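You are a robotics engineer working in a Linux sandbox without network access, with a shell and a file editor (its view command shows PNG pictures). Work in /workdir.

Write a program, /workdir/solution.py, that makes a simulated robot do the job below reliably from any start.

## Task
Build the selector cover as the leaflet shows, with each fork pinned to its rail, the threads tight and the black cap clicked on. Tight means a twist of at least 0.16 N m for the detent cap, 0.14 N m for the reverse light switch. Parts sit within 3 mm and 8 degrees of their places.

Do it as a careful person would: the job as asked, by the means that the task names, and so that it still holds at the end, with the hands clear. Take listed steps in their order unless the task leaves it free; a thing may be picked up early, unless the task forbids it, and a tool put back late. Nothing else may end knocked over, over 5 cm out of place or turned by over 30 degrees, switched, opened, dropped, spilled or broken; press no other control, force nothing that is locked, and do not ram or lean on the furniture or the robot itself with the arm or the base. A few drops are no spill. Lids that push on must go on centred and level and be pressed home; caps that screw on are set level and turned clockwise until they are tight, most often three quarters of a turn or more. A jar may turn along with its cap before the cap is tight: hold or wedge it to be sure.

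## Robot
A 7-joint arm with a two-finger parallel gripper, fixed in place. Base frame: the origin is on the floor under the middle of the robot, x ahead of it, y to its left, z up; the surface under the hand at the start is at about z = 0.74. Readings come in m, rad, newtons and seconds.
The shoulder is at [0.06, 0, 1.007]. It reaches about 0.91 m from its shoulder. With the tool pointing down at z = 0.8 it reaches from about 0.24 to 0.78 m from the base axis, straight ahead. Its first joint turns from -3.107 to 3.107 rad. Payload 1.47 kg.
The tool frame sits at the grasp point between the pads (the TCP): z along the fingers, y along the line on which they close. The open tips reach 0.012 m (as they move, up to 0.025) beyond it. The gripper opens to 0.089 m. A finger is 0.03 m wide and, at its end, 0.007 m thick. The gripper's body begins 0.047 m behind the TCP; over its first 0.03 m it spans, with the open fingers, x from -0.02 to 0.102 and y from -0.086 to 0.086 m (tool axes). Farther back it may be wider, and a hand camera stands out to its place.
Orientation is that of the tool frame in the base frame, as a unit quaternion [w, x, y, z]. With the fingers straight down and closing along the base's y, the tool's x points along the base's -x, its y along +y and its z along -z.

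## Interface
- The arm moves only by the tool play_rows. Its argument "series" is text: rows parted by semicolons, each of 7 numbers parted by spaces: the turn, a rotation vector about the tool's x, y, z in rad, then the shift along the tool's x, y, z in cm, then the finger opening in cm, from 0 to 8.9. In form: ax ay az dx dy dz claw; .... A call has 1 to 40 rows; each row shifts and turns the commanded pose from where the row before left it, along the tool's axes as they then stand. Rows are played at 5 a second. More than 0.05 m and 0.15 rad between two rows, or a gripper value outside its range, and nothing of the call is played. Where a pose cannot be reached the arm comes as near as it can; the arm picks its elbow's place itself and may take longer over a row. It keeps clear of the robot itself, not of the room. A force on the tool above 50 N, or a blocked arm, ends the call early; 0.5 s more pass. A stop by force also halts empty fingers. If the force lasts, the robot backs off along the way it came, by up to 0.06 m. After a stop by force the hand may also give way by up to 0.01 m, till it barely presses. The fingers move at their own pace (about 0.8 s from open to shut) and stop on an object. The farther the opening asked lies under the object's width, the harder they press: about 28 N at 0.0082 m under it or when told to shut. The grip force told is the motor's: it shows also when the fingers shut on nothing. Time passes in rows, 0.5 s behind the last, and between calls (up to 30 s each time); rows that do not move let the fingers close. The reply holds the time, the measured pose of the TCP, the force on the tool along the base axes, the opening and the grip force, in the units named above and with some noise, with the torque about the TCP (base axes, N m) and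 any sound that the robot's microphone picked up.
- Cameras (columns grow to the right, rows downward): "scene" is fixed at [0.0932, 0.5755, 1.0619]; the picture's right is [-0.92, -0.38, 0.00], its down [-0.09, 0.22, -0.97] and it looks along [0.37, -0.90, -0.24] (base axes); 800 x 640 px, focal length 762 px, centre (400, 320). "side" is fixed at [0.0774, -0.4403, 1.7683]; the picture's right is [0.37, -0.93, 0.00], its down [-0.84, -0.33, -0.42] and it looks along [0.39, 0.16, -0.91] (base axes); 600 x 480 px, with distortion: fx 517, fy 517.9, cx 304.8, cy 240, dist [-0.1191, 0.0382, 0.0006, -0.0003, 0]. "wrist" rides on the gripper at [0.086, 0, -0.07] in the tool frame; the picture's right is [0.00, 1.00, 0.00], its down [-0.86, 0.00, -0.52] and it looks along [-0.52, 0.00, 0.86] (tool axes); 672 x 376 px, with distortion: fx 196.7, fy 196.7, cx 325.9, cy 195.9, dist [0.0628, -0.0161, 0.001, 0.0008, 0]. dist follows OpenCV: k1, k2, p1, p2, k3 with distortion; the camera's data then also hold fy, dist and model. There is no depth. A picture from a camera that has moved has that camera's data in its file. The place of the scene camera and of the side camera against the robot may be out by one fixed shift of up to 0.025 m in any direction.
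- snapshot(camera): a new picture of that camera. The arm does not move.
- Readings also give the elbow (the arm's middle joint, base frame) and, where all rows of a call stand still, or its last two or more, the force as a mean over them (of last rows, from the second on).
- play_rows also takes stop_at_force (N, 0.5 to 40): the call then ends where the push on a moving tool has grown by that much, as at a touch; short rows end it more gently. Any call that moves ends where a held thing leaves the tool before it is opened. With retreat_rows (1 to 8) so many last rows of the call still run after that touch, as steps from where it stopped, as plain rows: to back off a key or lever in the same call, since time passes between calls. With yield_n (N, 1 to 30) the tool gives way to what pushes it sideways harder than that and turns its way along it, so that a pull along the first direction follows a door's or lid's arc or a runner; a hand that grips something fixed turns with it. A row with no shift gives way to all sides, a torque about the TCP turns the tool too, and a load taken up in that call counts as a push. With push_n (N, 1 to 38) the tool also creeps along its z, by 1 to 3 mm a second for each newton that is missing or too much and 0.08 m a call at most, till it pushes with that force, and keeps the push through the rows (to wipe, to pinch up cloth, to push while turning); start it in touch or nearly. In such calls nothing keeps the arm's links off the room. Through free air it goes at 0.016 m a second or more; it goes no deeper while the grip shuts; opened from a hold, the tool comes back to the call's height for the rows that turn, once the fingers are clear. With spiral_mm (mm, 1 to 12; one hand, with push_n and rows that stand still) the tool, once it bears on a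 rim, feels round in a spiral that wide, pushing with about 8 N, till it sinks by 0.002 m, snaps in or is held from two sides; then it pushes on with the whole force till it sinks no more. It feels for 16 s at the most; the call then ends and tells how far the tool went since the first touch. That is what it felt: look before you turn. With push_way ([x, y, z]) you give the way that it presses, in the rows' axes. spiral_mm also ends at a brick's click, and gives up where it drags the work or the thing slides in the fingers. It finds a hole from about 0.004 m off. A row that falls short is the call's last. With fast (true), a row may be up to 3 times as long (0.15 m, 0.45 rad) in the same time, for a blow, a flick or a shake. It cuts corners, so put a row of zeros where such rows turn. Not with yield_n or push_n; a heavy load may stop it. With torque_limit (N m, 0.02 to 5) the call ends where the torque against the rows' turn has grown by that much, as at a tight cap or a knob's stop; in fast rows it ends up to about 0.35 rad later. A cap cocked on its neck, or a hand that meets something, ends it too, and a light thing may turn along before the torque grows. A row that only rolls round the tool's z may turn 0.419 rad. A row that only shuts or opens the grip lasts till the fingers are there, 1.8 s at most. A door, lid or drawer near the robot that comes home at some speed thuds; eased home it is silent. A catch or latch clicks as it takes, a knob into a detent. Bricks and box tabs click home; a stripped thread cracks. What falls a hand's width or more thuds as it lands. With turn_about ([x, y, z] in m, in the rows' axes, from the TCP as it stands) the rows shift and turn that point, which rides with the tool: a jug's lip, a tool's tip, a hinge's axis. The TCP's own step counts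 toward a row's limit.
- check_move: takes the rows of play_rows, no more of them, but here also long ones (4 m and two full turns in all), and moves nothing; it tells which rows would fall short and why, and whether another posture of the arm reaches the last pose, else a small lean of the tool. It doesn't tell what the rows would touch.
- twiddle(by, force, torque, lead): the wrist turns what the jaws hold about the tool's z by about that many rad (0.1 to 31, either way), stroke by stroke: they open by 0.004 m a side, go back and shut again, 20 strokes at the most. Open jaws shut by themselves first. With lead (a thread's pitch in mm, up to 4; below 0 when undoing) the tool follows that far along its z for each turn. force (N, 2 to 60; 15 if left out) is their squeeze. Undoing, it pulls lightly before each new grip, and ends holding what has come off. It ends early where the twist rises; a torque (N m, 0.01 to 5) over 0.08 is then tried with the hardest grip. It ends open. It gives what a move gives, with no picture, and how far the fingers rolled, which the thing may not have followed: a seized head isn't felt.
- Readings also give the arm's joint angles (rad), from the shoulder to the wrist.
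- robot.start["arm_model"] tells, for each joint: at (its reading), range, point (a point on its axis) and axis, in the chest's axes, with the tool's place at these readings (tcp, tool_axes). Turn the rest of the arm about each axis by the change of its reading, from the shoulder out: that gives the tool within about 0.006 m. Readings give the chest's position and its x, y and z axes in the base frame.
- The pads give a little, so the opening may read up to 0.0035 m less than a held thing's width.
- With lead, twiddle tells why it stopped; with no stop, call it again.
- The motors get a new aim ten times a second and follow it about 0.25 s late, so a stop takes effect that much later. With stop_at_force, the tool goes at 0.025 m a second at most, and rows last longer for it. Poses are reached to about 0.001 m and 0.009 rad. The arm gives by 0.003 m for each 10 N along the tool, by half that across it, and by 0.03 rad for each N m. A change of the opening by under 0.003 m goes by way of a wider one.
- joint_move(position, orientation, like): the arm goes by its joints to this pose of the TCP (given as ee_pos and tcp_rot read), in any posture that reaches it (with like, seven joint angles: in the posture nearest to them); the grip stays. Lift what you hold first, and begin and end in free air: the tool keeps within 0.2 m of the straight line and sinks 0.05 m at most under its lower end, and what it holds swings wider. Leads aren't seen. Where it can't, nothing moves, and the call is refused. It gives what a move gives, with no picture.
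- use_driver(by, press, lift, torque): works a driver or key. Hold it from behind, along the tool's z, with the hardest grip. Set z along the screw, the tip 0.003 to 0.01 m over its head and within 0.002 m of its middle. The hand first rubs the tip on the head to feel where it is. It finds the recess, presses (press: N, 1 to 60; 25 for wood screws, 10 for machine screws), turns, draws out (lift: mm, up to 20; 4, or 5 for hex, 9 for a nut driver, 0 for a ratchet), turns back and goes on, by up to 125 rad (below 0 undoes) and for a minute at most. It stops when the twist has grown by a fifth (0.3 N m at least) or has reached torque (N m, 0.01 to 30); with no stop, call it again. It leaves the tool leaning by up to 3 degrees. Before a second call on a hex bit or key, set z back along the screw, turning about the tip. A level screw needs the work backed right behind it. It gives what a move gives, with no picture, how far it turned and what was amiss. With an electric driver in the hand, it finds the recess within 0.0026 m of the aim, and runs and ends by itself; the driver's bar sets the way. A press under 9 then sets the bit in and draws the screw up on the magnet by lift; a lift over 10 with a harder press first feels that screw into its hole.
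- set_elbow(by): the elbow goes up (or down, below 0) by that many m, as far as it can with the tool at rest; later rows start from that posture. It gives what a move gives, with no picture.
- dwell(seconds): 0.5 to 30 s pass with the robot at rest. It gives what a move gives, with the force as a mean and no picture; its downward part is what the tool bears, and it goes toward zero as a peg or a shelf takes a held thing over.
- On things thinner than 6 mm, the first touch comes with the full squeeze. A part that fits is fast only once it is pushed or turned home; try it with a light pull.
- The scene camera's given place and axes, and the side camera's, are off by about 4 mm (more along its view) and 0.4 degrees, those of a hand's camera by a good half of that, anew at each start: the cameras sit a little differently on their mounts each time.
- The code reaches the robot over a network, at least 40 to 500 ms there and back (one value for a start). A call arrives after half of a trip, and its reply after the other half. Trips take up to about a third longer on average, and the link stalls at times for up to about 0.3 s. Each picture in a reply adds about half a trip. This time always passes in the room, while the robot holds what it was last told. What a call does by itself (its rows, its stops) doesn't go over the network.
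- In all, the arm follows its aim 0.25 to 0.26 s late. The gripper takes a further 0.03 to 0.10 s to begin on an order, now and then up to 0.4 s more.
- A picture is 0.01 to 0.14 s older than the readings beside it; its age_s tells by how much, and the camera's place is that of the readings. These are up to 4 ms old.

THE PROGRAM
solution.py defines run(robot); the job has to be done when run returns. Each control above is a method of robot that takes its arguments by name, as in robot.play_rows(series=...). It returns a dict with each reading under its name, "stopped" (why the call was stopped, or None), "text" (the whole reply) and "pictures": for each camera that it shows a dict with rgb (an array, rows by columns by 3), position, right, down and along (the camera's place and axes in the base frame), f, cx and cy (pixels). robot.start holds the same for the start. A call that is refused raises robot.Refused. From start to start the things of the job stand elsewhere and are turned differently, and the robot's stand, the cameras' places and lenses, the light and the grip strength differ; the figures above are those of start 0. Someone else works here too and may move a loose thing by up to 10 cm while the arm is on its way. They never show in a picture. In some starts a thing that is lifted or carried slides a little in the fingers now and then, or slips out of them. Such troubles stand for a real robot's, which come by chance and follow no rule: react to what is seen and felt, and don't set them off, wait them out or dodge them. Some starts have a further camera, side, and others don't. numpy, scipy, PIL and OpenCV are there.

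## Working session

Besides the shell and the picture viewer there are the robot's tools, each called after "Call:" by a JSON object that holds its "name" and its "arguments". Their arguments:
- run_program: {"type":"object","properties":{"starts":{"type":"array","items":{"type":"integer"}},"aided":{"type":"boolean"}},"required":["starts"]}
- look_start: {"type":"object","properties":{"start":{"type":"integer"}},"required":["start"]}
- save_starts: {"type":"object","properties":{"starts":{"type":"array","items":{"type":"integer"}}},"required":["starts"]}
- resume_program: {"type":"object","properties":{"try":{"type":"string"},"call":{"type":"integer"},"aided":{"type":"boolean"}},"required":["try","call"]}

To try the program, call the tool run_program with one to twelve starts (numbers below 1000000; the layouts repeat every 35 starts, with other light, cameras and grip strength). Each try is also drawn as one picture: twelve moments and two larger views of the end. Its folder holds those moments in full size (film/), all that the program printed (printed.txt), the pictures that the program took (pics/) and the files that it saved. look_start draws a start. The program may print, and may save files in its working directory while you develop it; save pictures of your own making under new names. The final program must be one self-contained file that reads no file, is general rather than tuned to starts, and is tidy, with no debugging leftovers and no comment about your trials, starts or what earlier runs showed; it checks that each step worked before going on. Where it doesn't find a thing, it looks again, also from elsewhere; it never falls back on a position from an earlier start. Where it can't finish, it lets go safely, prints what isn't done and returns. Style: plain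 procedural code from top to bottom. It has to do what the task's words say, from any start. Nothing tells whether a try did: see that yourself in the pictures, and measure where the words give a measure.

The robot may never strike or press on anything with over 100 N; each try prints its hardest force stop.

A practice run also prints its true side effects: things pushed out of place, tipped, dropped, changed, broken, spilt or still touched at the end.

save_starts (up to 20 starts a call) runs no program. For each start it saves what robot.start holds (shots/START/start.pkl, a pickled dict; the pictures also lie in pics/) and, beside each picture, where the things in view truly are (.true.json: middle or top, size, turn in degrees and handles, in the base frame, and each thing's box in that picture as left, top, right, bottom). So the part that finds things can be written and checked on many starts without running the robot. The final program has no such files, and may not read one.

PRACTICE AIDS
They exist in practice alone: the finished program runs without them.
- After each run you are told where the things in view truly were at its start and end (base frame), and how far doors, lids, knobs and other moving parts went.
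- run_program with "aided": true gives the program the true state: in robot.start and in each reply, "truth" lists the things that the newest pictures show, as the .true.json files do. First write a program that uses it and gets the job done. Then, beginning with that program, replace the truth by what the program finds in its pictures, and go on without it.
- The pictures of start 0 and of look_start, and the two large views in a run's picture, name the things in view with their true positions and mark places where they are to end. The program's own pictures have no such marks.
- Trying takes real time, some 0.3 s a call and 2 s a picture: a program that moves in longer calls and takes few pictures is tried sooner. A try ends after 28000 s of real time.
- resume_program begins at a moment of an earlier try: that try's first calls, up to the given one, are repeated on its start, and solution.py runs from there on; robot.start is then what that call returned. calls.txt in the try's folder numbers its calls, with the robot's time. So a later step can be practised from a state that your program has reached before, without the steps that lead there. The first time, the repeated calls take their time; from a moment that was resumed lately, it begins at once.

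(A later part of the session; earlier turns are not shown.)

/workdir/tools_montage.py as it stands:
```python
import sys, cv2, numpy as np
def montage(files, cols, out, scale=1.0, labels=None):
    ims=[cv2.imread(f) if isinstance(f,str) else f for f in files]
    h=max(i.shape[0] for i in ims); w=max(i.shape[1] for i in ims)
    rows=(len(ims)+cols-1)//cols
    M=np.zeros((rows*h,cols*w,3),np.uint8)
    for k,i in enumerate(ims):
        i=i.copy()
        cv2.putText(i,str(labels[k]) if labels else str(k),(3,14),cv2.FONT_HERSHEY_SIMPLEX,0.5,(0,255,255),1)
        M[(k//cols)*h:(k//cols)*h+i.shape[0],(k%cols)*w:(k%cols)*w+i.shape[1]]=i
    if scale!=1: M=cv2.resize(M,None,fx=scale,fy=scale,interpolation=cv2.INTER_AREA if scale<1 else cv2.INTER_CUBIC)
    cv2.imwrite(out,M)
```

View /workdir/tmp/m2.png

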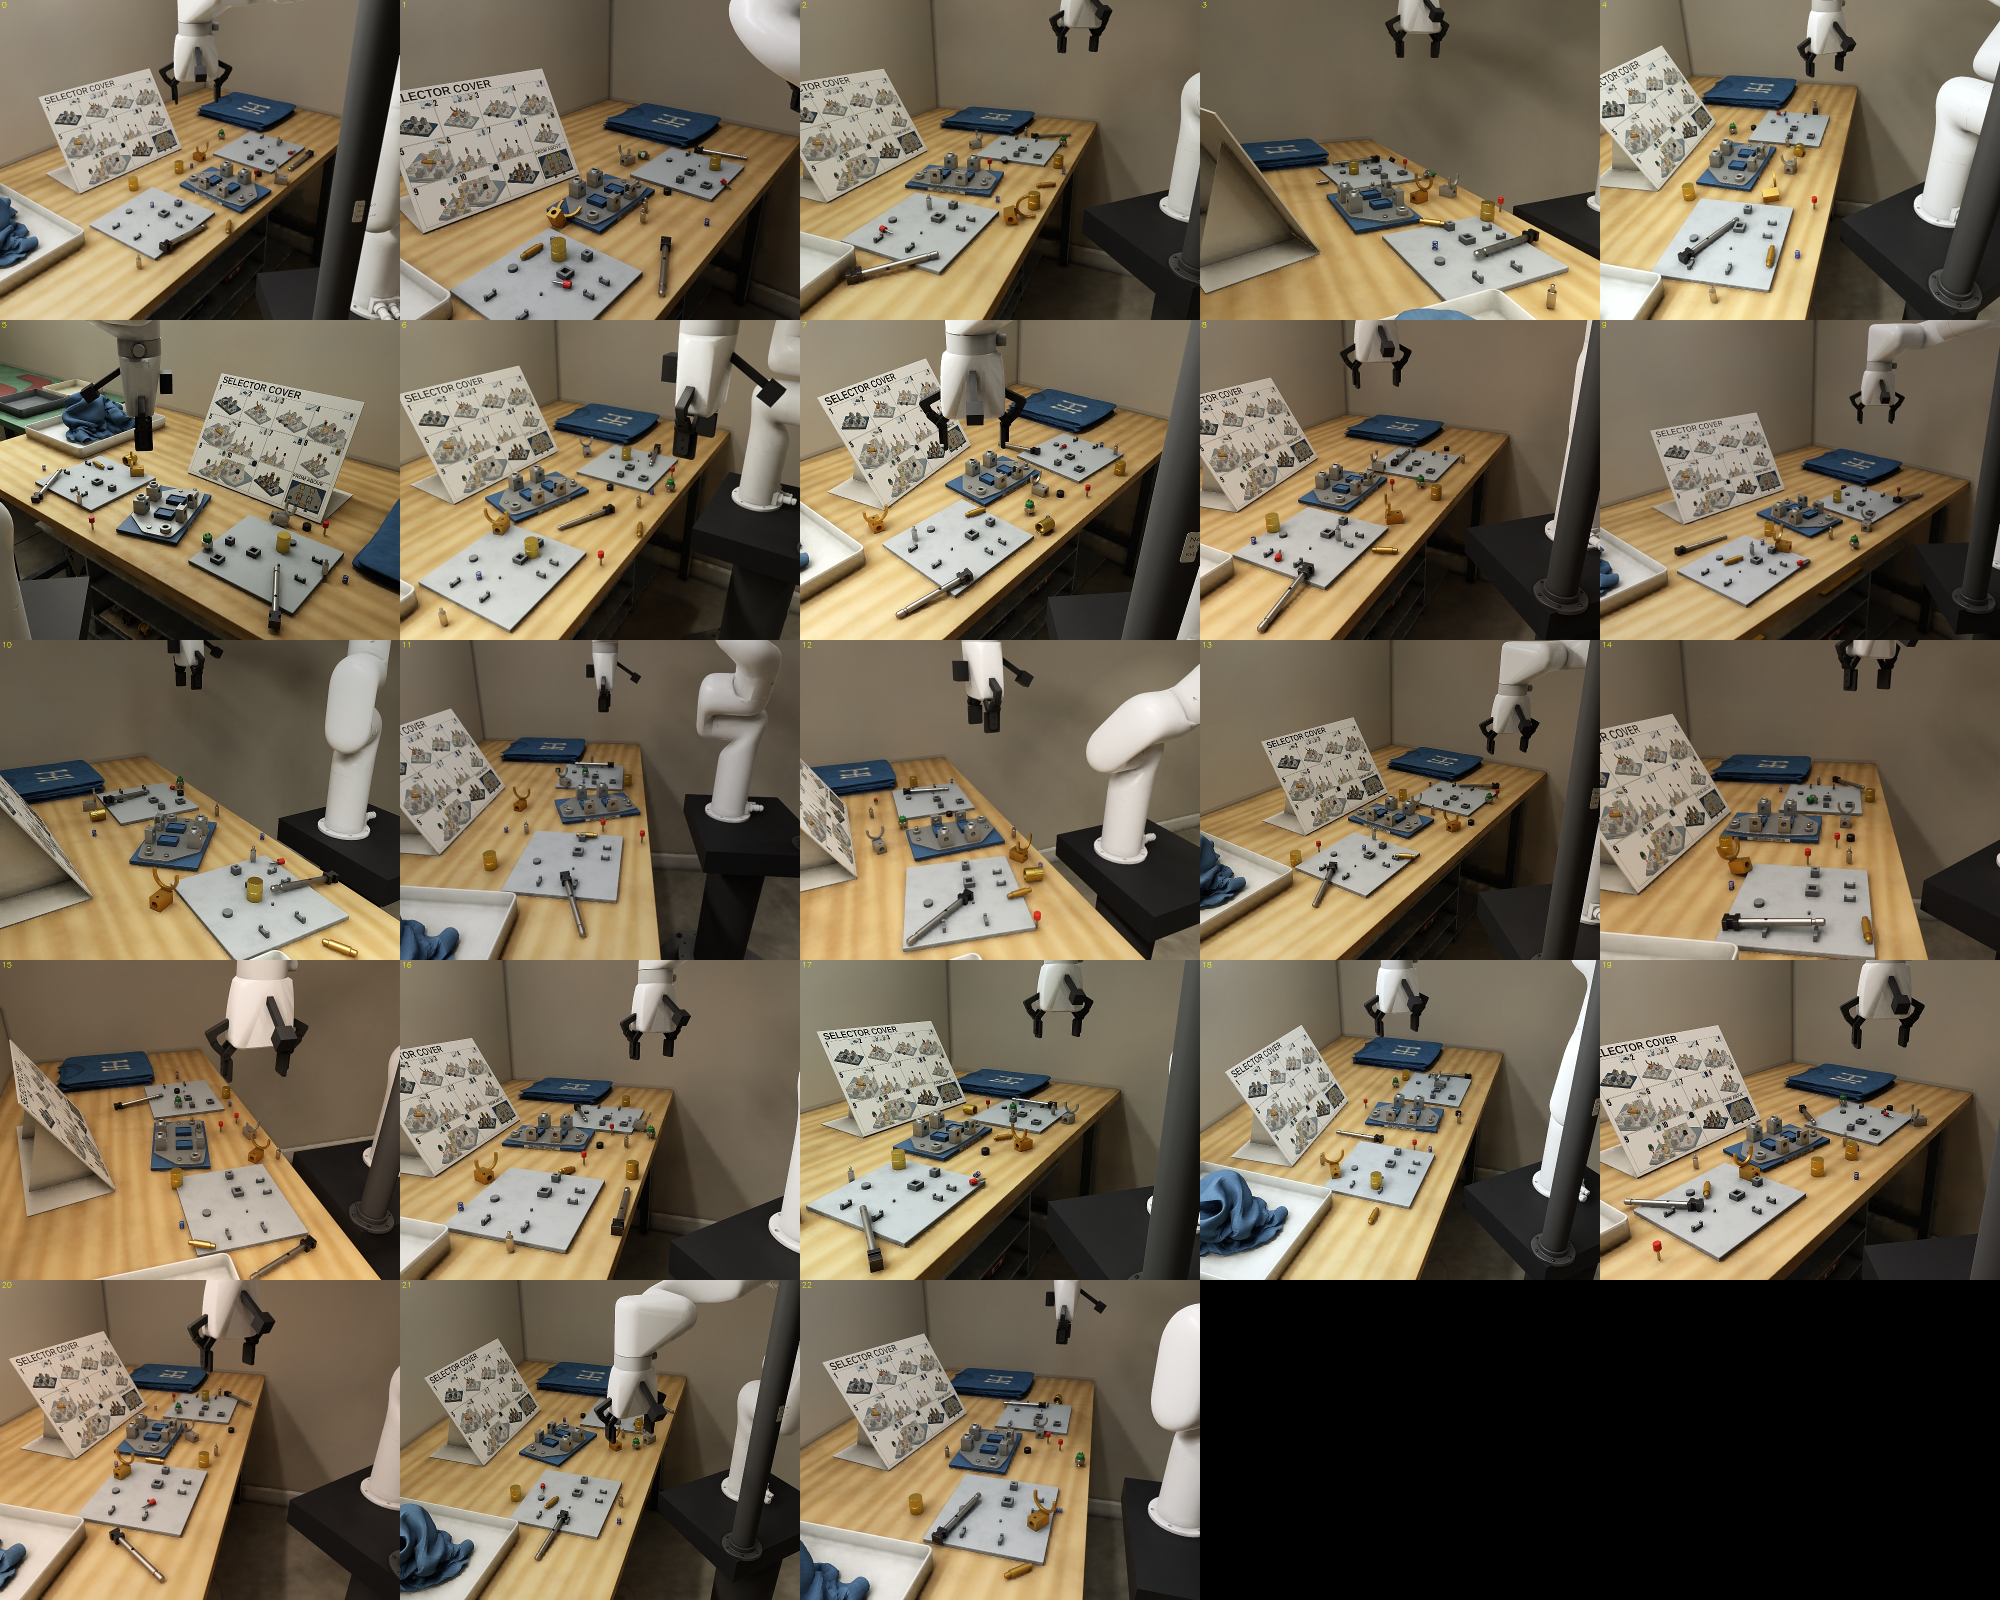

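View /workdir/tmp/a.png

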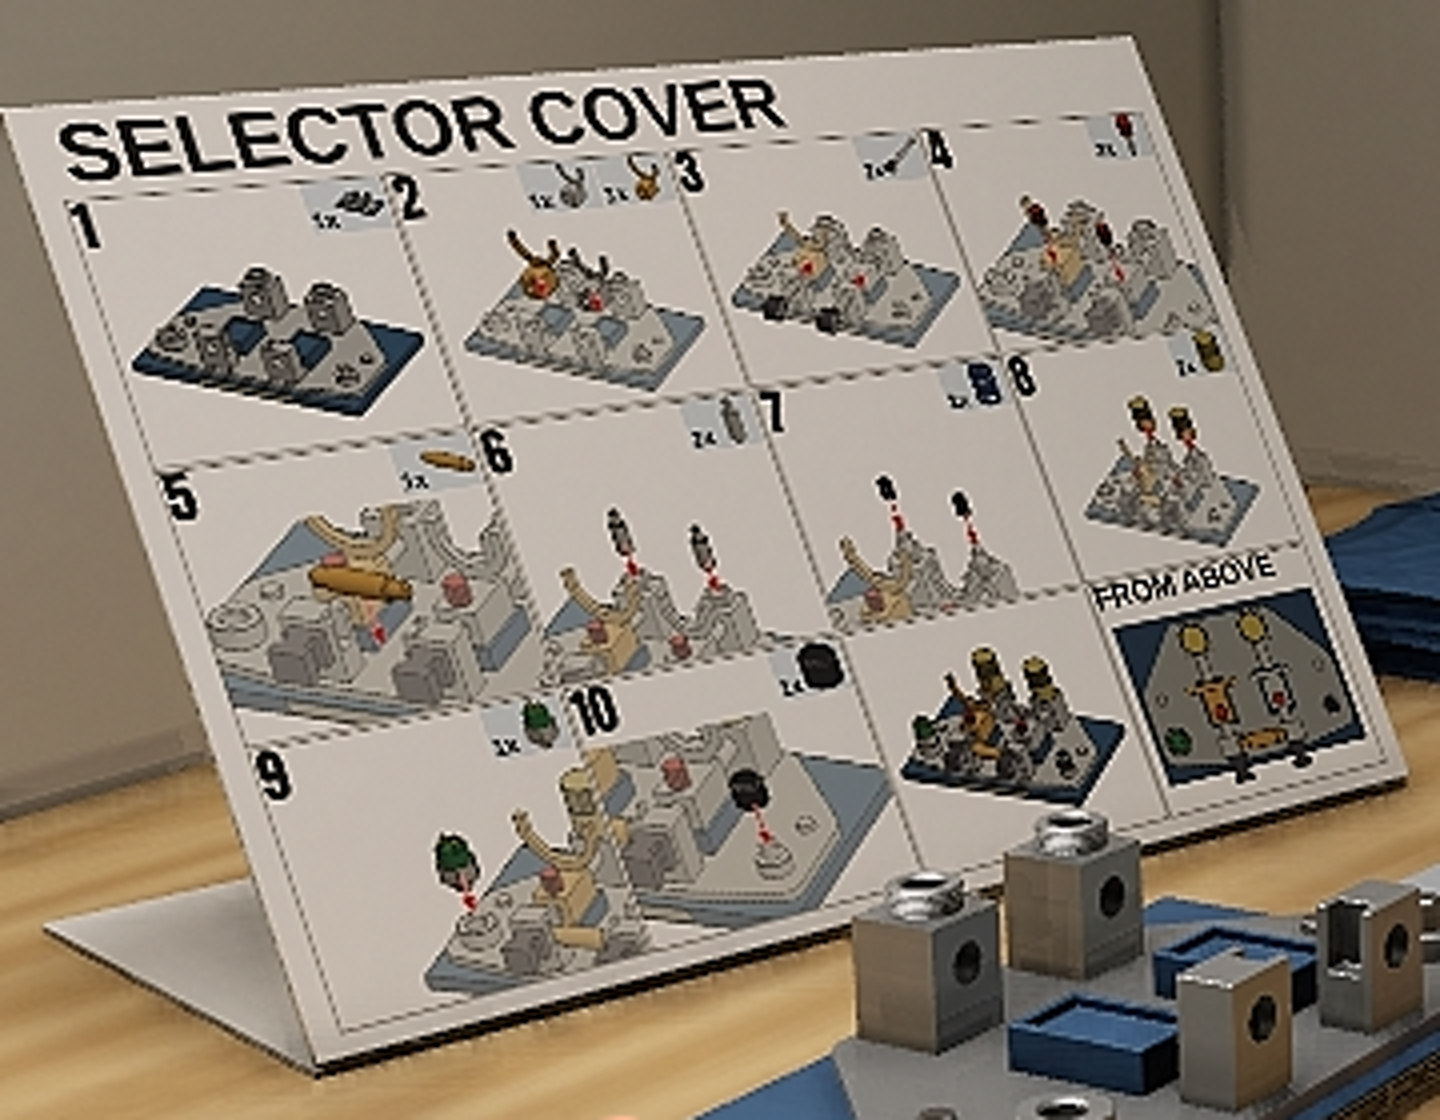

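```bash
mkdir -p /workdir/dev && cd /workdir && cat > dev/lib0.py <<'EOF'
import numpy as np, cv2, pickle, time
from scipy.spatial.transform import Rotation as Rot
S = {}
def unit(v):
    v=np.asarray(v,float); return v/np.linalg.norm(v)
def pose_of(r):
    w,x,y,z=r['tcp_rot']
    return np.array(r['ee_pos'],float), Rot.from_quat([x,y,z,w]).as_matrix()
def init(robot):
    S['robot']=robot; S['r']=robot.start; S['p'],S['R']=pose_of(robot.start); S['claw']=8.9; S['n']=0
def frame(z,x):
    z=unit(z); x=np.asarray(x,float); x=unit(x-z*(x@z)); return np.column_stack([x,np.cross(z,x),z])
def down(a):
    return frame([0,0,-1],[np.cos(a),np.sin(a),0])
def rows_to(p0,R0,p,R,claw,step=0.045,turn=0.14,n=None):
    rv=Rot.from_matrix(R0.T@R).as_rotvec()
    n=n or int(max(1,np.ceil(np.linalg.norm(p-p0)/step),np.ceil(np.linalg.norm(rv)/turn)))
    out=[];Rk=R0
    for k in range(n):
        d=Rk.T@(p-p0)/n*100
        out.append(list(rv/n)+list(d)+[claw])
        Rk=Rk@Rot.from_rotvec(rv/n).as_matrix()
    return out
def text(rows): return '; '.join(' '.join('%.5f'%v for v in r) for r in rows)
def play(rows,**kw):
    r=S['robot'].play_rows(series=text(rows),**kw); S['r']=r; return r
def move(p,R=None,claw=None,step=0.045,turn=0.14,n=None,**kw):
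    p0,R0=pose_of(S['r'])
    R=R0 if R is None else R
    if claw is not None: S['claw']=claw
    rows=rows_to(p0,R0,np.asarray(p,float),R,S['claw'],step,turn,n)
    for i in range(0,len(rows),40): r=play(rows[i:i+40],**kw)
    p1,R1=pose_of(r)
    print('move err',np.round((p1-p)*1000,1),np.round(Rot.from_matrix(R1@R.T).as_rotvec()*1000,1),r['stopped'],r['t'],r['joint angles'],list(r.get('pictures',{})))
    return r
def snap(name,cam='wrist'):
    r=S['robot'].snapshot(camera=cam)
    pic=r['pictures'][cam]
    pickle.dump({k:v for k,v in r.items()},open(name+'.pkl','wb'))
    return r
def cam_to_tcp(c,look,up_hint):
    """tool pose so that the wrist camera is at c and looks along look, picture-down along up_hint"""
    a=unit(look); d=np.asarray(up_hint,float); d=unit(d-a*(d@a)); rt=np.cross(d,a)
    Ct=np.column_stack([[0,1,0],[-0.8545,0,-0.5193],[-0.5193,0,0.8545]])
    R=np.column_stack([rt,d,a])@Ct.T
    R=Rot.from_matrix(R).as_matrix()
    return np.asarray(c)-R@np.array([0.086,0,-0.07]),R
EOF
cat > dev/ex1.py <<'EOF'
def run(robot):
    init(robot)
    print(robot.start.get('truth'))
    p,R=pose_of(robot.start)
    r=move(p+[0.02,0,0]); print(r['text']); print(r.keys())
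    r=play([[0,0,0,0,0,0,8.9]]); print(r['text'])
    r=play([[0,0,0,0,0,0,8.9]]); print(r['text'])
    r=play([[0,0,0,0,0,0,8.9]]*3); print(r['text'])
    r=robot.check_move(series='0 0 0 -50 0 0 8.9'); print(r)
    r=robot.check_move(series='0 0 0 -5 0 0 8.9'); print(r)
    t=time.time(); r=snap('a0'); print(r['text'],r.keys(),time.time()-t)
    c=np.array([0.524,-0.335,0.76])
    k=0
    for dx,dy,z in [(0,0,0.86),(0,0.06,0.84),(0,-0.06,0.84),(0.06,0,0.84)]:
        move(c*[1,1,0]+[dx,dy,z],down(np.pi))
        snap('c%d'%k);k+=1
    for a in [np.pi*0.75,np.pi/2,np.pi*1.25,np.pi*1.5]:
        move(c*[1,1,0]+[0,0,0.84],down(a))
        snap('c%d'%k);k+=1
EOF
cat dev/lib0.py dev/ex1.py > solution.py
```

```text
(no output)
```

Call:
{"name": "run_program", "arguments": {"starts": [0], "aided": true}}

```text
start 0: the program ran to its end; ended at 26 s after 23 calls; force stops 0; side effects: none; picture: runs/004_start0/film.png
truly, at the start (base frame, m): selector cover middle [0.524, -0.335, 0.771], turned -94.0 degrees; big shift fork middle [0.374, 0.118, 0.771], turned 179.0 degrees; selector rail middle [0.392, -0.044, 0.758], turned -177.0 degrees; fork pin middle [0.276, 0.034, 0.747], turned -2.0 degrees; detent plunger middle [0.417, -0.405, 0.759], turned -94.0 degrees; detent spring middle [0.361, 0.08, 0.745], turned -180.0 degrees; small shift fork middle [0.397, -0.458, 0.768], turned 12.0 degrees; selector rail middle [0.477, -0.623, 0.758], turned 32.0 degrees; fork pin middle [0.361, -0.389, 0.757], turned -102.0 degrees; detent plunger middle [0.598, -0.59, 0.759], turned -85.0 degrees; detent spring middle [0.271, -0.334, 0.748], turned 165.0 degrees; interlock plunger middle [0.589, -0.046, 0.747], turned 62.0 degrees; detent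 cap middle [0.291, -0.217, 0.759], turned -177.0 degrees; detent cap middle [0.5, -0.497, 0.769], turned -38.0 degrees; reverse light switch middle [0.292, -0.395, 0.76], turned 119.0 degrees; breather cap middle [0.38, -0.35, 0.747], turned 86.0 degrees
truly, at the end (base frame, m): selector cover middle [0.524, -0.335, 0.771], turned -94.0 degrees; big shift fork middle [0.374, 0.118, 0.771], turned 179.0 degrees; selector rail middle [0.392, -0.044, 0.758], turned -177.0 degrees; fork pin middle [0.276, 0.034, 0.747], turned -2.0 degrees; detent plunger middle [0.417, -0.405, 0.759], turned -94.0 degrees; detent spring middle [0.361, 0.08, 0.745], turned -180.0 degrees; small shift fork middle [0.397, -0.458, 0.768], turned 12.0 degrees; selector rail middle [0.477, -0.623, 0.758], turned 32.0 degrees; fork pin middle [0.361, -0.389, 0.757], turned -102.0 degrees; detent plunger middle [0.598, -0.59, 0.759], turned -85.0 degrees; detent spring middle [0.271, -0.334, 0.748], turned 165.0 degrees; interlock plunger middle [0.589, -0.046, 0.747], turned 62.0 degrees; detent cap middle [0.291, -0.217, 0.759], turned -177.0 degrees; detent cap middle [0.5, -0.497, 0.769], turned -38.0 degrees; reverse light switch middle [0.292, -0.395, 0.76], turned 119.0 degrees; breather cap middle [0.38, -0.35, 0.747], turned 86.0 degrees
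re': [0.361, 0.08, 0.745], 'size': [0.011, 0.011, 0.016], 'yaw': -180.0, 'tilt': 90, 'foot_top_z': [0.738, 0.753]}, {'name': 'small shift fork', 'centre': [0.397, -0.458, 0.768], 'size': [0.044, 0.038, 0.057], 'yaw': 12.0, 'tilt': 0, 'foot_top_z': [0.74, 0.797]}, {'name': 'selector rail', 'centre': [0.477, -0.623, 0.758], 'size': [0.02, 0.155, 0.018], 'yaw': 32.0, 'tilt': 1, 'foot_top_z': [0.747, 0.769]}, {'name': 'fork pin', 'centre': [0.361, -0.389, 0.757], 'size': [0.013, 0.013, 0.035], 'yaw': -102.0, 'tilt': 0, 'foot_top_z': [0.74, 0.775]}, {'name': 'detent plunger', 'centre': [0.598, -0.59, 0.759], 'size': [0.012, 0.012, 0.038], 'yaw': -85.0, 'tilt': 0, 'foot_top_z': [0.74, 0.777]}, {'name': 'detent spring', 'centre': [0.271, -0.334, 0.748], 'size': [0.011, 0.011, 0.016], 'yaw': 165.0, 'tilt': 0, 'foot_top_z': [0.74, 0.756]}, {'name': 'interlock plunger', 'centre': [0.589, -0.046, 0.747], 'size': [0.054, 0.014, 0.014], 'yaw': 62.0, 'tilt': 0, 'foot_top_z': [0.74, 0.754]}, {'name': 'detent cap', 'centre': [0.291, -0.217, 0.759], 'size': [0.029, 0.029, 0.038], 'yaw': -177.0, 'tilt': 0, 'foot_top_z': [0.74, 0.778]}, {'name': 'detent cap', 'centre': [0.5, -0.497, 0.769], 'size': [0.029, 0.029, 0.038], 'yaw': -38.0, 'tilt': 0, 'foot_top_z': [0.75, 0.788]}, {'name': 'reverse light switch', 'centre': [0.292, -0.395, 0.76], 'size': [0.028, 0.024, 0.04], 'yaw': 119.0, 'tilt': 0, 'foot_top_z': [0.74, 0.78]}, {'name': 'breather cap', 'centre': [0.38, -0.35, 0.747], 'size': [0.02, 0.02, 0.015], 'yaw': 86.0, 'tilt': 0, 'foot_top_z': [0.74, 0.755]}], 'pictures': {}}
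taken dict_keys(['stopped', 'text', 'taken', 'truth', 'pictures']) 1.3067328929901123
move err [-1.8 -1.1  1.5] [0. 2. 2.] None 6.9 [-0.59, 0.447, -0.045, 1.758, 0.024, 0.939, 2.496] []
move err [ 0.6 -0.4 -0.8] [-2.  0.  0.] None 8.4 [-0.503, 0.384, -0.035, 1.925, 0.016, 0.831, 2.595] []
move err [2.4 1.7 0.5] [-2. -2. -6.] None 10.9 [-0.663, 0.599, -0.047, 1.583, 0.031, 0.96, 2.426] []
move err [-1.8 -1.3  0.1] [ 8. -0.  0.] None 13.1 [-0.548, 0.641, -0.033, 1.511, 0.03, 0.995, 2.55] []
move err [ 0.3  1.2 -1.1] [0.  0.  1.4] None 15.5 [-0.119, 0.559, -0.59, 1.766, 0.375, 0.93, 3.06] []
move err [-0.5 -0.9 -0.3] [ -1.4  -1.4 313.8] None 18.2 [0.332, 1.58, -1.778, 1.672, 1.56, 1.777, 3.058] []
move err [ 1.3  0.3 -0.7] [-1.8 -0.8 -4. ] None 23.0 [0.335, 1.573, -1.772, 1.669, 1.553, 1.77, 1.025] []
move err [-0.5  0.8 -0.1] [-1.4 -1.4  2.8] None 25.3 [0.34, 1.562, -1.763, 1.676, 1.543, 1.759, 0.229] []
```

```bash
cd /workdir; ls -R runs/004_start0 | head -60; cut -c1-300 runs/004_start0/printed.txt | grep -v "^\[{" | head -90; cat runs/004_start0/calls.txt | cut -c1-200 | head
```

```text
runs/004_start0:
a0.pkl
c0.pkl
c1.pkl
c2.pkl
c3.pkl
c4.pkl
c5.pkl
c6.pkl
c7.pkl
calls.txt
film
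film.png
pics
printed.txt
solution.py

runs/004_start0/film:
00_0s.png
01_0s.png
02_7s.png
03_7s.png
04_13s.png
05_13s.png
06_18s.png
07_18s.png
08_23s.png
09_23s.png
10_26s.png
11_26s.png

runs/004_start0/pics:
000_scene.json
000_scene.png
000_side.json
000_side.png
000_wrist.json
000_wrist.png
007_wrist.json
007_wrist.png
010_wrist.json
010_wrist.png
012_wrist.json
012_wrist.png
014_wrist.json
014_wrist.png
017_wrist.json
017_wrist.png
019_wrist.json
019_wrist.png
022_wrist.json
022_wrist.png
024_wrist.json
024_wrist.png
027_wrist.json
027_wrist.png
move err [-0.   0.5  0.1] [ 0.  0. -2.] None 1.0 [-0.644, 0.077, -0.042, 1.71, 0.003, 1.354, 2.454] []
t: 1.0
ee_pos: [0.4487, -0.3179, 1.0503]
tcp_rot: [0.0, 0.0, 1.0, 0.0]
force: [-0.3, -0.3, 0.4]
wrist_torque: [0.0, 0.01, -0.01]
grip_width: 0.0887
gripper_force: 0.1
joint angles: [-0.644, 0.077, -0.042, 1.71, 0.003, 1.354, 2.454]
elbow: [0.1194, -0.0454, 1.2921]
joints allow a turn about the tool's z of: [0.524, -5.411]
chest position: [-0.0, 0.0, 1.007]
chest axes: [[1.0, 0.0, 0.0], [0.0, 1.0, 0.0], [0.0, 0.0, 1.0]]
dict_keys(['stopped', 'text', 't', 'ee_pos', 'tcp_rot', 'force', 'wrist_torque', 'grip_width', 'gripper_force', 'joint angles', 'elbow', "joints allow a turn about the tool's z of", 'chest position', 'chest axes', 'truth', 'pictures'])
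t: 2.0
ee_pos: [0.4485, -0.3179, 1.0503]
tcp_rot: [0.0, 0.0, 1.0, 0.0]
force: [0.1, -0.1, 0.0]
mean force: [0.0, 0.28, -0.31]
wrist_torque: [-0.01, -0.01, 0.01]
grip_width: 0.0887
gripper_force: 0.2
joint angles: [-0.644, 0.077, -0.044, 1.712, 0.003, 1.354, 2.452]
elbow: [0.1195, -0.045, 1.294]
joints allow a turn about the tool's z of: [0.524, -5.411]
chest position: [-0.0, 0.0, 1.007]
chest axes: [[1.0, 0.0, 0.0], [0.0, 1.0, 0.0], [0.0, 0.0, 1.0]]
t: 2.9
ee_pos: [0.4486, -0.318, 1.0503]
tcp_rot: [0.0, 0.0, 1.0, 0.0]
force: [-0.8, -0.6, -0.1]
mean force: [0.07, 0.1, 0.11]
wrist_torque: [-0.01, -0.01, 0.01]
grip_width: 0.0887
gripper_force: 0.0
joint angles: [-0.644, 0.077, -0.044, 1.71, 0.003, 1.354, 2.452]
elbow: [0.1195, -0.045, 1.294]
joints allow a turn about the tool's z of: [0.524, -5.411]
chest position: [-0.0, 0.0, 1.007]
chest axes: [[1.0, 0.0, 0.0], [0.0, 1.0, 0.0], [0.0, 0.0, 1.0]]
t: 4.2
ee_pos: [0.4486, -0.3179, 1.0503]
tcp_rot: [0.0, -0.001, 1.0, 0.0]
force: [-0.7, 0.0, 0.6]
mean force: [-0.28, 0.18, -0.09]
wrist_torque: [0.04, 0.01, -0.01]
grip_width: 0.0887
gripper_force: 0.0
joint angles: [-0.644, 0.077, -0.042, 1.71, 0.003, 1.354, 2.452]
elbow: [0.1195, -0.045, 1.294]
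joints allow a turn about the tool's z of: [0.524, -5.411]
chest position: [-0.0, 0.0, 1.007]
chest axes: [[1.0, 0.0, 0.0], [0.0, 1.0, 0.0], [0.0, 0.0, 1.0]]
{'stopped': None, 'text': 'would fall short: row 1 (row 1: the arm is stretched; short by 0.314 m and 0.0 rad; no clear posture reaches the last pose from here)', 'would fall short': 'row 1 (row 1: the arm is stretched; short by 0.314 m and 0.0 rad; no clear posture reaches the last pose from here)'
{'stopped': None, 'text': 'every row is in reach', 'every row is in reach': '', 'truth': [{'name': 'selector cover', 'centre': [0.524, -0.335, 0.771], 'size': [0.23, 0.15, 0.062], 'yaw': -94.0, 'tilt': 0, 'foot_top_z': [0.74, 0.802]}, {'name': 'big shift fork', 'centre': [0.374, 0.118, 0.771], 'size
taken dict_keys(['stopped', 'text', 'taken', 'truth', 'pictures']) 1.3067328929901123
move err [-1.8 -1.1  1.5] [0. 2. 2.] None 6.9 [-0.59, 0.447, -0.045, 1.758, 0.024, 0.939, 2.496] []
move err [ 0.6 -0.4 -0.8] [-2.  0.  0.] None 8.4 [-0.503, 0.384, -0.035, 1.925, 0.016, 0.831, 2.595] []
move err [2.4 1.7 0.5] [-2. -2. -6.] None 10.9 [-0.663, 0.599, -0.047, 1.583, 0.031, 0.96, 2.426] []
move err [-1.8 -1.3  0.1] [ 8. -0.  0.] None 13.1 [-0.548, 0.641, -0.033, 1.511, 0.03, 0.995, 2.55] []
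move err [ 0.3  1.2 -1.1] [0.  0.  1.4] None 15.5 [-0.119, 0.559, -0.59, 1.766, 0.375, 0.93, 3.06] []
move err [-0.5 -0.9 -0.3] [ -1.4  -1.4 313.8] None 18.2 [0.332, 1.58, -1.778, 1.672, 1.56, 1.777, 3.058] []
move err [ 1.3  0.3 -0.7] [-1.8 -0.8 -4. ] None 23.0 [0.335, 1.573, -1.772, 1.669, 1.553, 1.77, 1.025] []
move err [-0.5  0.8 -0.1] [-1.4 -1.4  2.8] None 25.3 [0.34, 1.562, -1.763, 1.676, 1.543, 1.759, 0.229] []
1 1.0 s play_rows
2 2.0 s play_rows
3 2.9 s play_rows
4 4.2 s play_rows
5 4.5 s check_move
6 4.7 s check_move
7 4.9 s snapshot
8 6.9 s play_rows
9 7.2 s snapshot
10 8.4 s play_rows
```

```bash
cd /workdir && python3 -c "
from tools_montage import *
import glob
f=sorted(glob.glob('runs/004_start0/pics/*wrist.png'))[2:]
montage([f[0],f[1],f[2],f[3],f[5],f[7]],2,'tmp/m1.png',1.5)
"
```

```text
(no output)
```

View /workdir/tmp/m1.png

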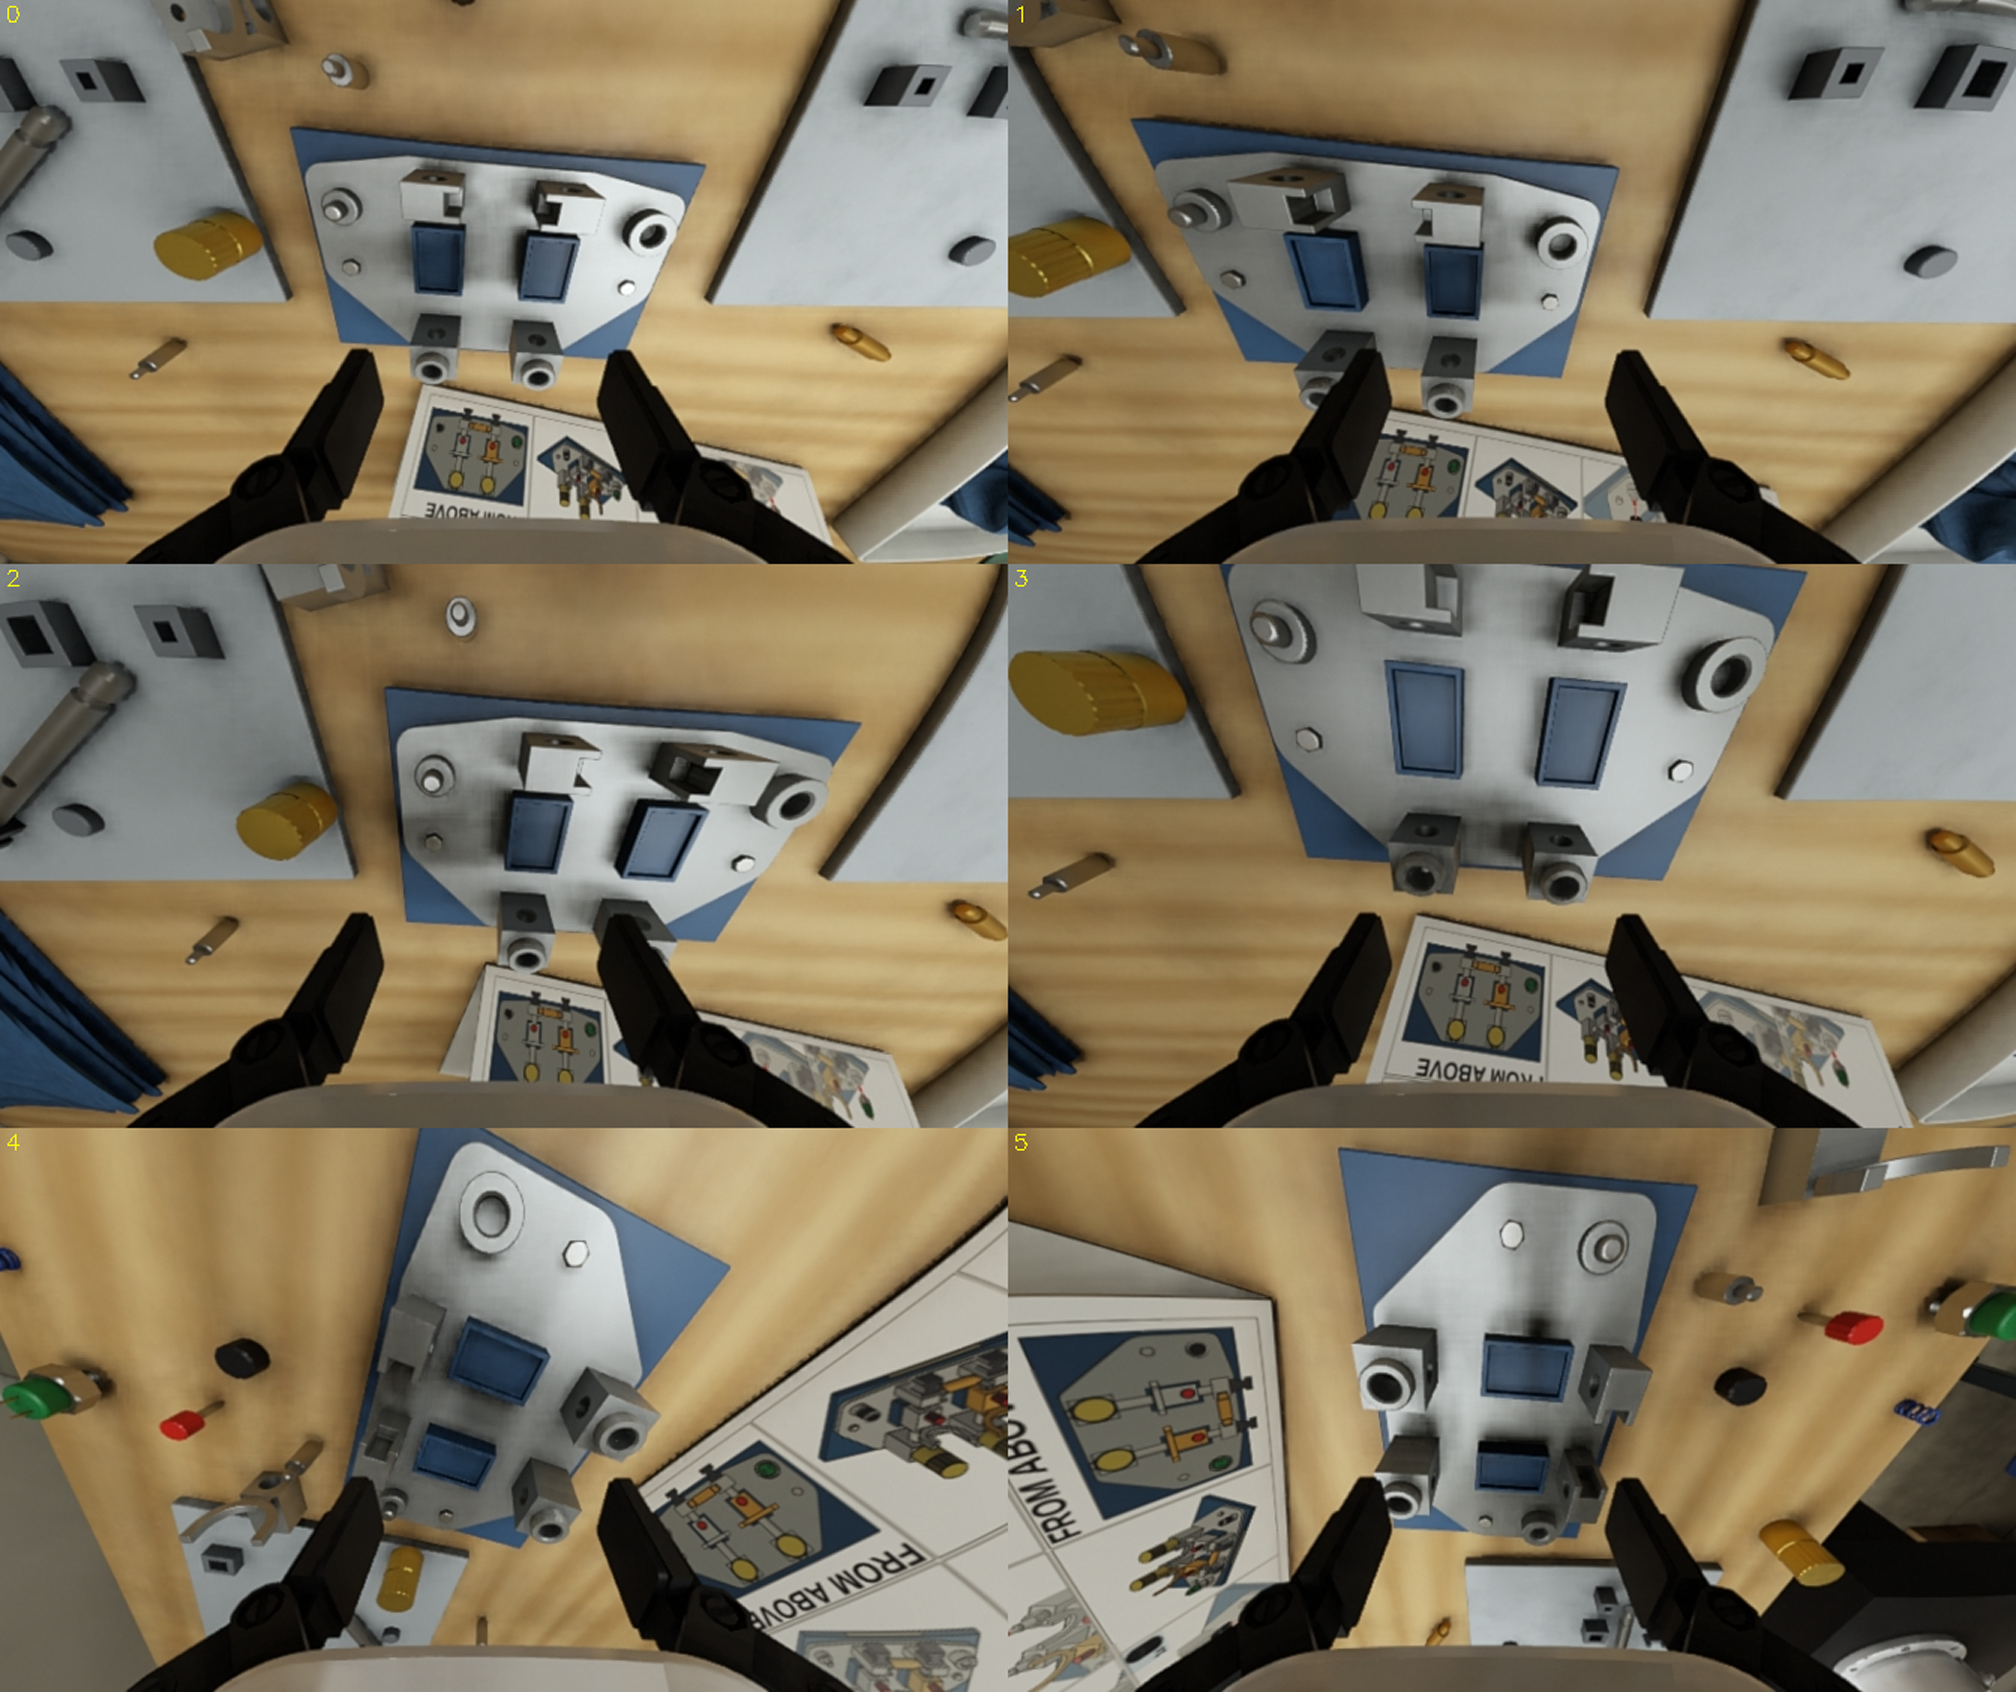

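View /workdir/runs/004_start0/film.png

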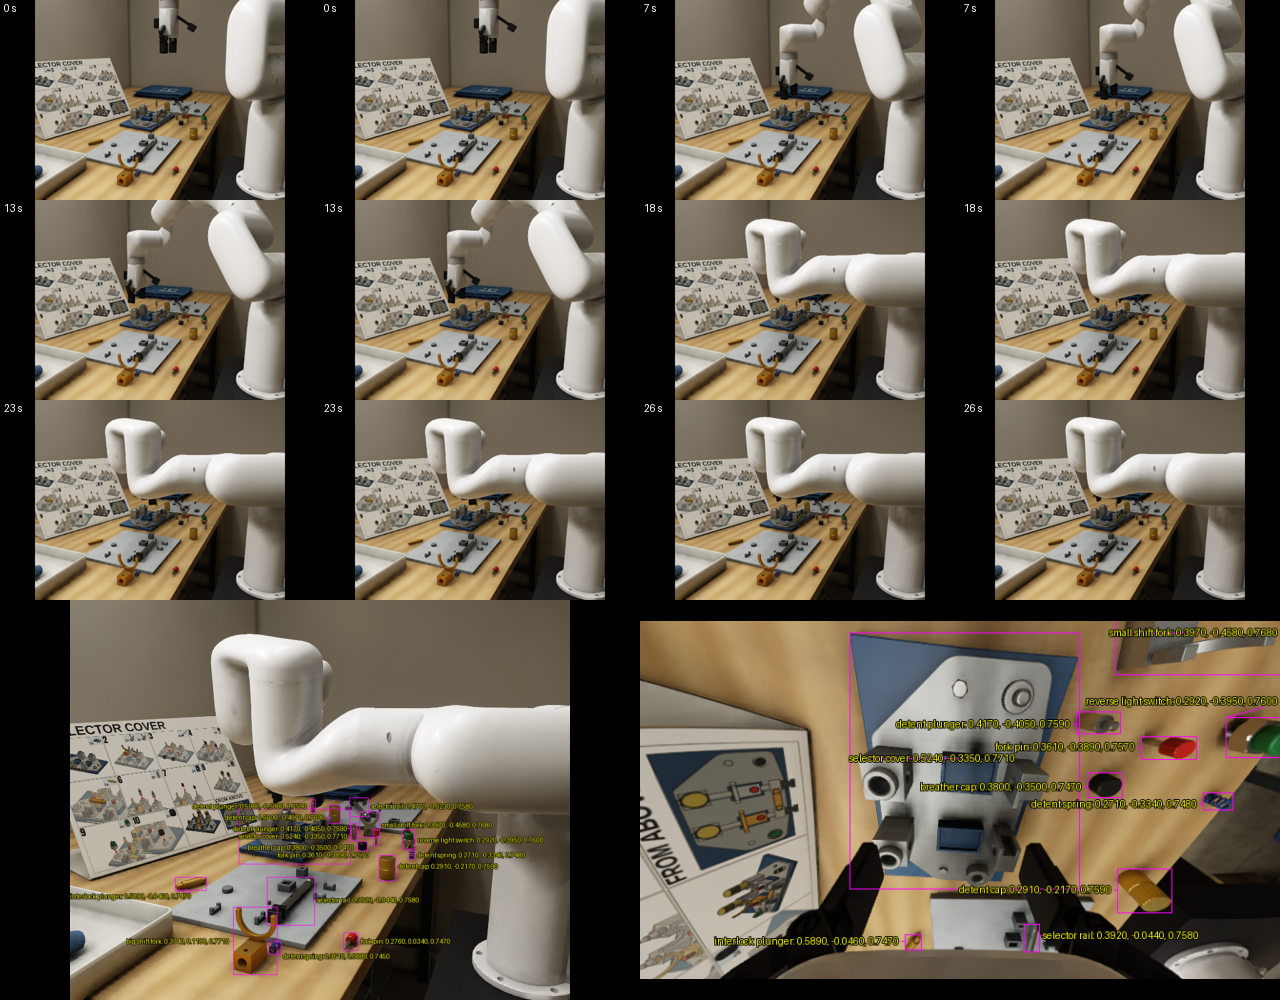

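```bash
cd /workdir && cat > dev/cam.py <<'EOF'
import numpy as np, cv2, json, pickle
def load(path):
    d=json.load(open(path.replace('.png','.json')))
    d={k:(np.array(v) if isinstance(v,list) else v) for k,v in d.items()}
    d['rgb']=cv2.imread(path)[:,:,::-1].copy()
    return d
def axes(p): 
    M=np.array([p['right'],p['down'],p['along']]); U,_,V=np.linalg.svd(M); return U@V
def proj(p,X):
    c=(np.asarray(X,float)-p['position'])@axes(p).T
    x,y=c[...,0]/c[...,2],c[...,1]/c[...,2]
    k1,k2,p1,p2,k3=p.get('dist',np.zeros(5))
    r2=x*x+y*y; g=1+k1*r2+k2*r2*r2+k3*r2**3
    xd=x*g+2*p1*x*y+p2*(r2+2*x*x); yd=y*g+p1*(r2+2*y*y)+2*p2*x*y
    return np.stack([p['f']*xd+p['cx'],p.get('fy',p['f'])*yd+p['cy']],-1)
def ray(p,uv):
    K=np.array([[p['f'],0,p['cx']],[0,p.get('fy',p['f']),p['cy']],[0,0,1]])
    uv=np.asarray(uv,float)
    xy=cv2.undistortPointsIter(uv.reshape(-1,1,2),K,np.asarray(p.get('dist',np.zeros(5)),float),None,None,(3,50,1e-9)).reshape(-1,2)
    d=np.c_[xy,np.ones(len(xy))]@axes(p)
    return (d/np.linalg.norm(d,axis=1)[:,None]).reshape(uv.shape[:-1]+(3,))
def hit(p,uv,z):
    d=ray(p,uv); return p['position']+d*((z-p['position'][2])/d[...,2:])
def tri(obs):
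    A=np.zeros((3,3));b=np.zeros(3)
    for p,uv in obs:
        d=ray(p,uv);M=np.eye(3)-np.outer(d,d);A+=M;b+=M@p['position']
    return np.linalg.solve(A,b)
def ortho(p,o,ex,ey,rx,ry,res):
    xs=np.arange(rx[0],rx[1],res); ys=np.arange(ry[1],ry[0],-res)
    X=np.asarray(o)+xs[None,:,None]*np.asarray(ex)+ys[:,None,None]*np.asarray(ey)
    uv=proj(p,X).astype(np.float32)
    return cv2.remap(p['rgb'],uv[...,0],uv[...,1],cv2.INTER_CUBIC)
EOF
python3 -c "
import sys; sys.path.insert(0,'dev')
from cam import *
s=load('shots/0/pics/000_scene.png'); d=load('shots/0/pics/000_side.png'); w=load('shots/0/pics/000_wrist.png')
print(hit(s,[33,449],0.742),hit(w,[293,224],0.742),hit(d,[398,222],0.742))
print(tri([(s,[240,185]),(d,[439,98])]))
import pickle
for i in range(0,35,4):
    s=pickle.load(open(f'shots/{i}/start.pkl','rb')); w=s['pictures']['wrist']
    from scipy.spatial.transform import Rotation as Rot
    q=s['tcp_rot']; R=Rot.from_quat(q[1:]+q[:1]).as_matrix()
    print(i,w['f'],w['fy'],w['cx'],w['cy'],w['dist'],np.round(R.T@(w['position']-s['ee_pos']),4),np.round(R.T@w['along'],4),np.round(R.T@w['right'],4), s['pictures']['scene']['position'], s['pictures']['scene']['f'])
"

```

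```text
[0.73458955 0.03467753 0.742     ] [ 0.65410509 -0.39972208  0.742     ] [ 0.64193988 -0.44019365  0.742     ]
[ 0.7882758  -0.43805501  0.99013365]
0 196.7 196.7 325.9 195.9 [ 0.0628 -0.0161  0.001   0.0008  0.    ] [ 0.0855  0.0001 -0.0703] [-0.5193 -0.0018  0.8545] [-0.0017  1.      0.0011] [0.0932 0.5755 1.0619] 762.1
4 196.7 196.7 325.9 195.9 [ 0.0628 -0.0161  0.001   0.0008  0.    ] [ 0.0859 -0.0001 -0.0704] [-0.5178  0.0019  0.8555] [ 4.e-04  1.e+00 -2.e-03] [-0.3267  0.476   1.0832] 875.9
8 196.7 196.7 325.9 195.9 [ 0.0628 -0.0161  0.001   0.0008  0.    ] [ 0.086   0.0002 -0.0706] [-0.5171  0.0009  0.856 ] [ 0.     1.    -0.001] [-0.3598  0.3157  1.0558] 879.2
12 196.7 196.7 325.9 195.9 [ 0.0628 -0.0161  0.001   0.0008  0.    ] [ 0.0856 -0.0003 -0.0703] [-0.5168  0.0009  0.8561] [-9.0e-04  1.0e+00 -1.5e-03] [-0.5755  0.428   1.3893] 879.2
16 196.7 196.7 325.9 195.9 [ 0.0628 -0.0161  0.001   0.0008  0.    ] [ 0.0859  0.0001 -0.0704] [-0.5166 -0.0027  0.8563] [-0.002   1.      0.0019] [-0.3202  0.6418  1.2558] 723.8
20 196.7 196.7 325.9 195.9 [ 0.0628 -0.0161  0.001   0.0008  0.    ] [ 0.0853 -0.0001 -0.0703] [-0.5163  0.0012  0.8565] [-3.0e-04  1.0e+00 -1.7e-03] [-0.5422  0.6182  1.1776] 789.3
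24 196.7 196.7 325.9 195.9 [ 0.0628 -0.0161  0.001   0.0008  0.    ] [ 0.0861  0.0002 -0.0702] [-0.5159  0.0014  0.8566] [-0.      1.     -0.0016] [0.6266 0.5814 1.1873] 698.7
28 196.7 196.7 325.9 195.9 [ 0.0628 -0.0161  0.001   0.0008  0.    ] [ 0.0855 -0.0001 -0.0705] [-0.5181  0.      0.8554] [8.e-04 1.e+00 4.e-04] [-0.2128  0.5565  1.1084] 718.0
32 196.7 196.7 325.9 195.9 [ 0.0628 -0.0161  0.001   0.0008  0.    ] [ 0.0857 -0.0001 -0.0705] [-0.5165 -0.0014  0.8563] [-5.0e-04  1.0e+00  1.4e-03] [-0.2838  0.731   1.2119] 700.0
```

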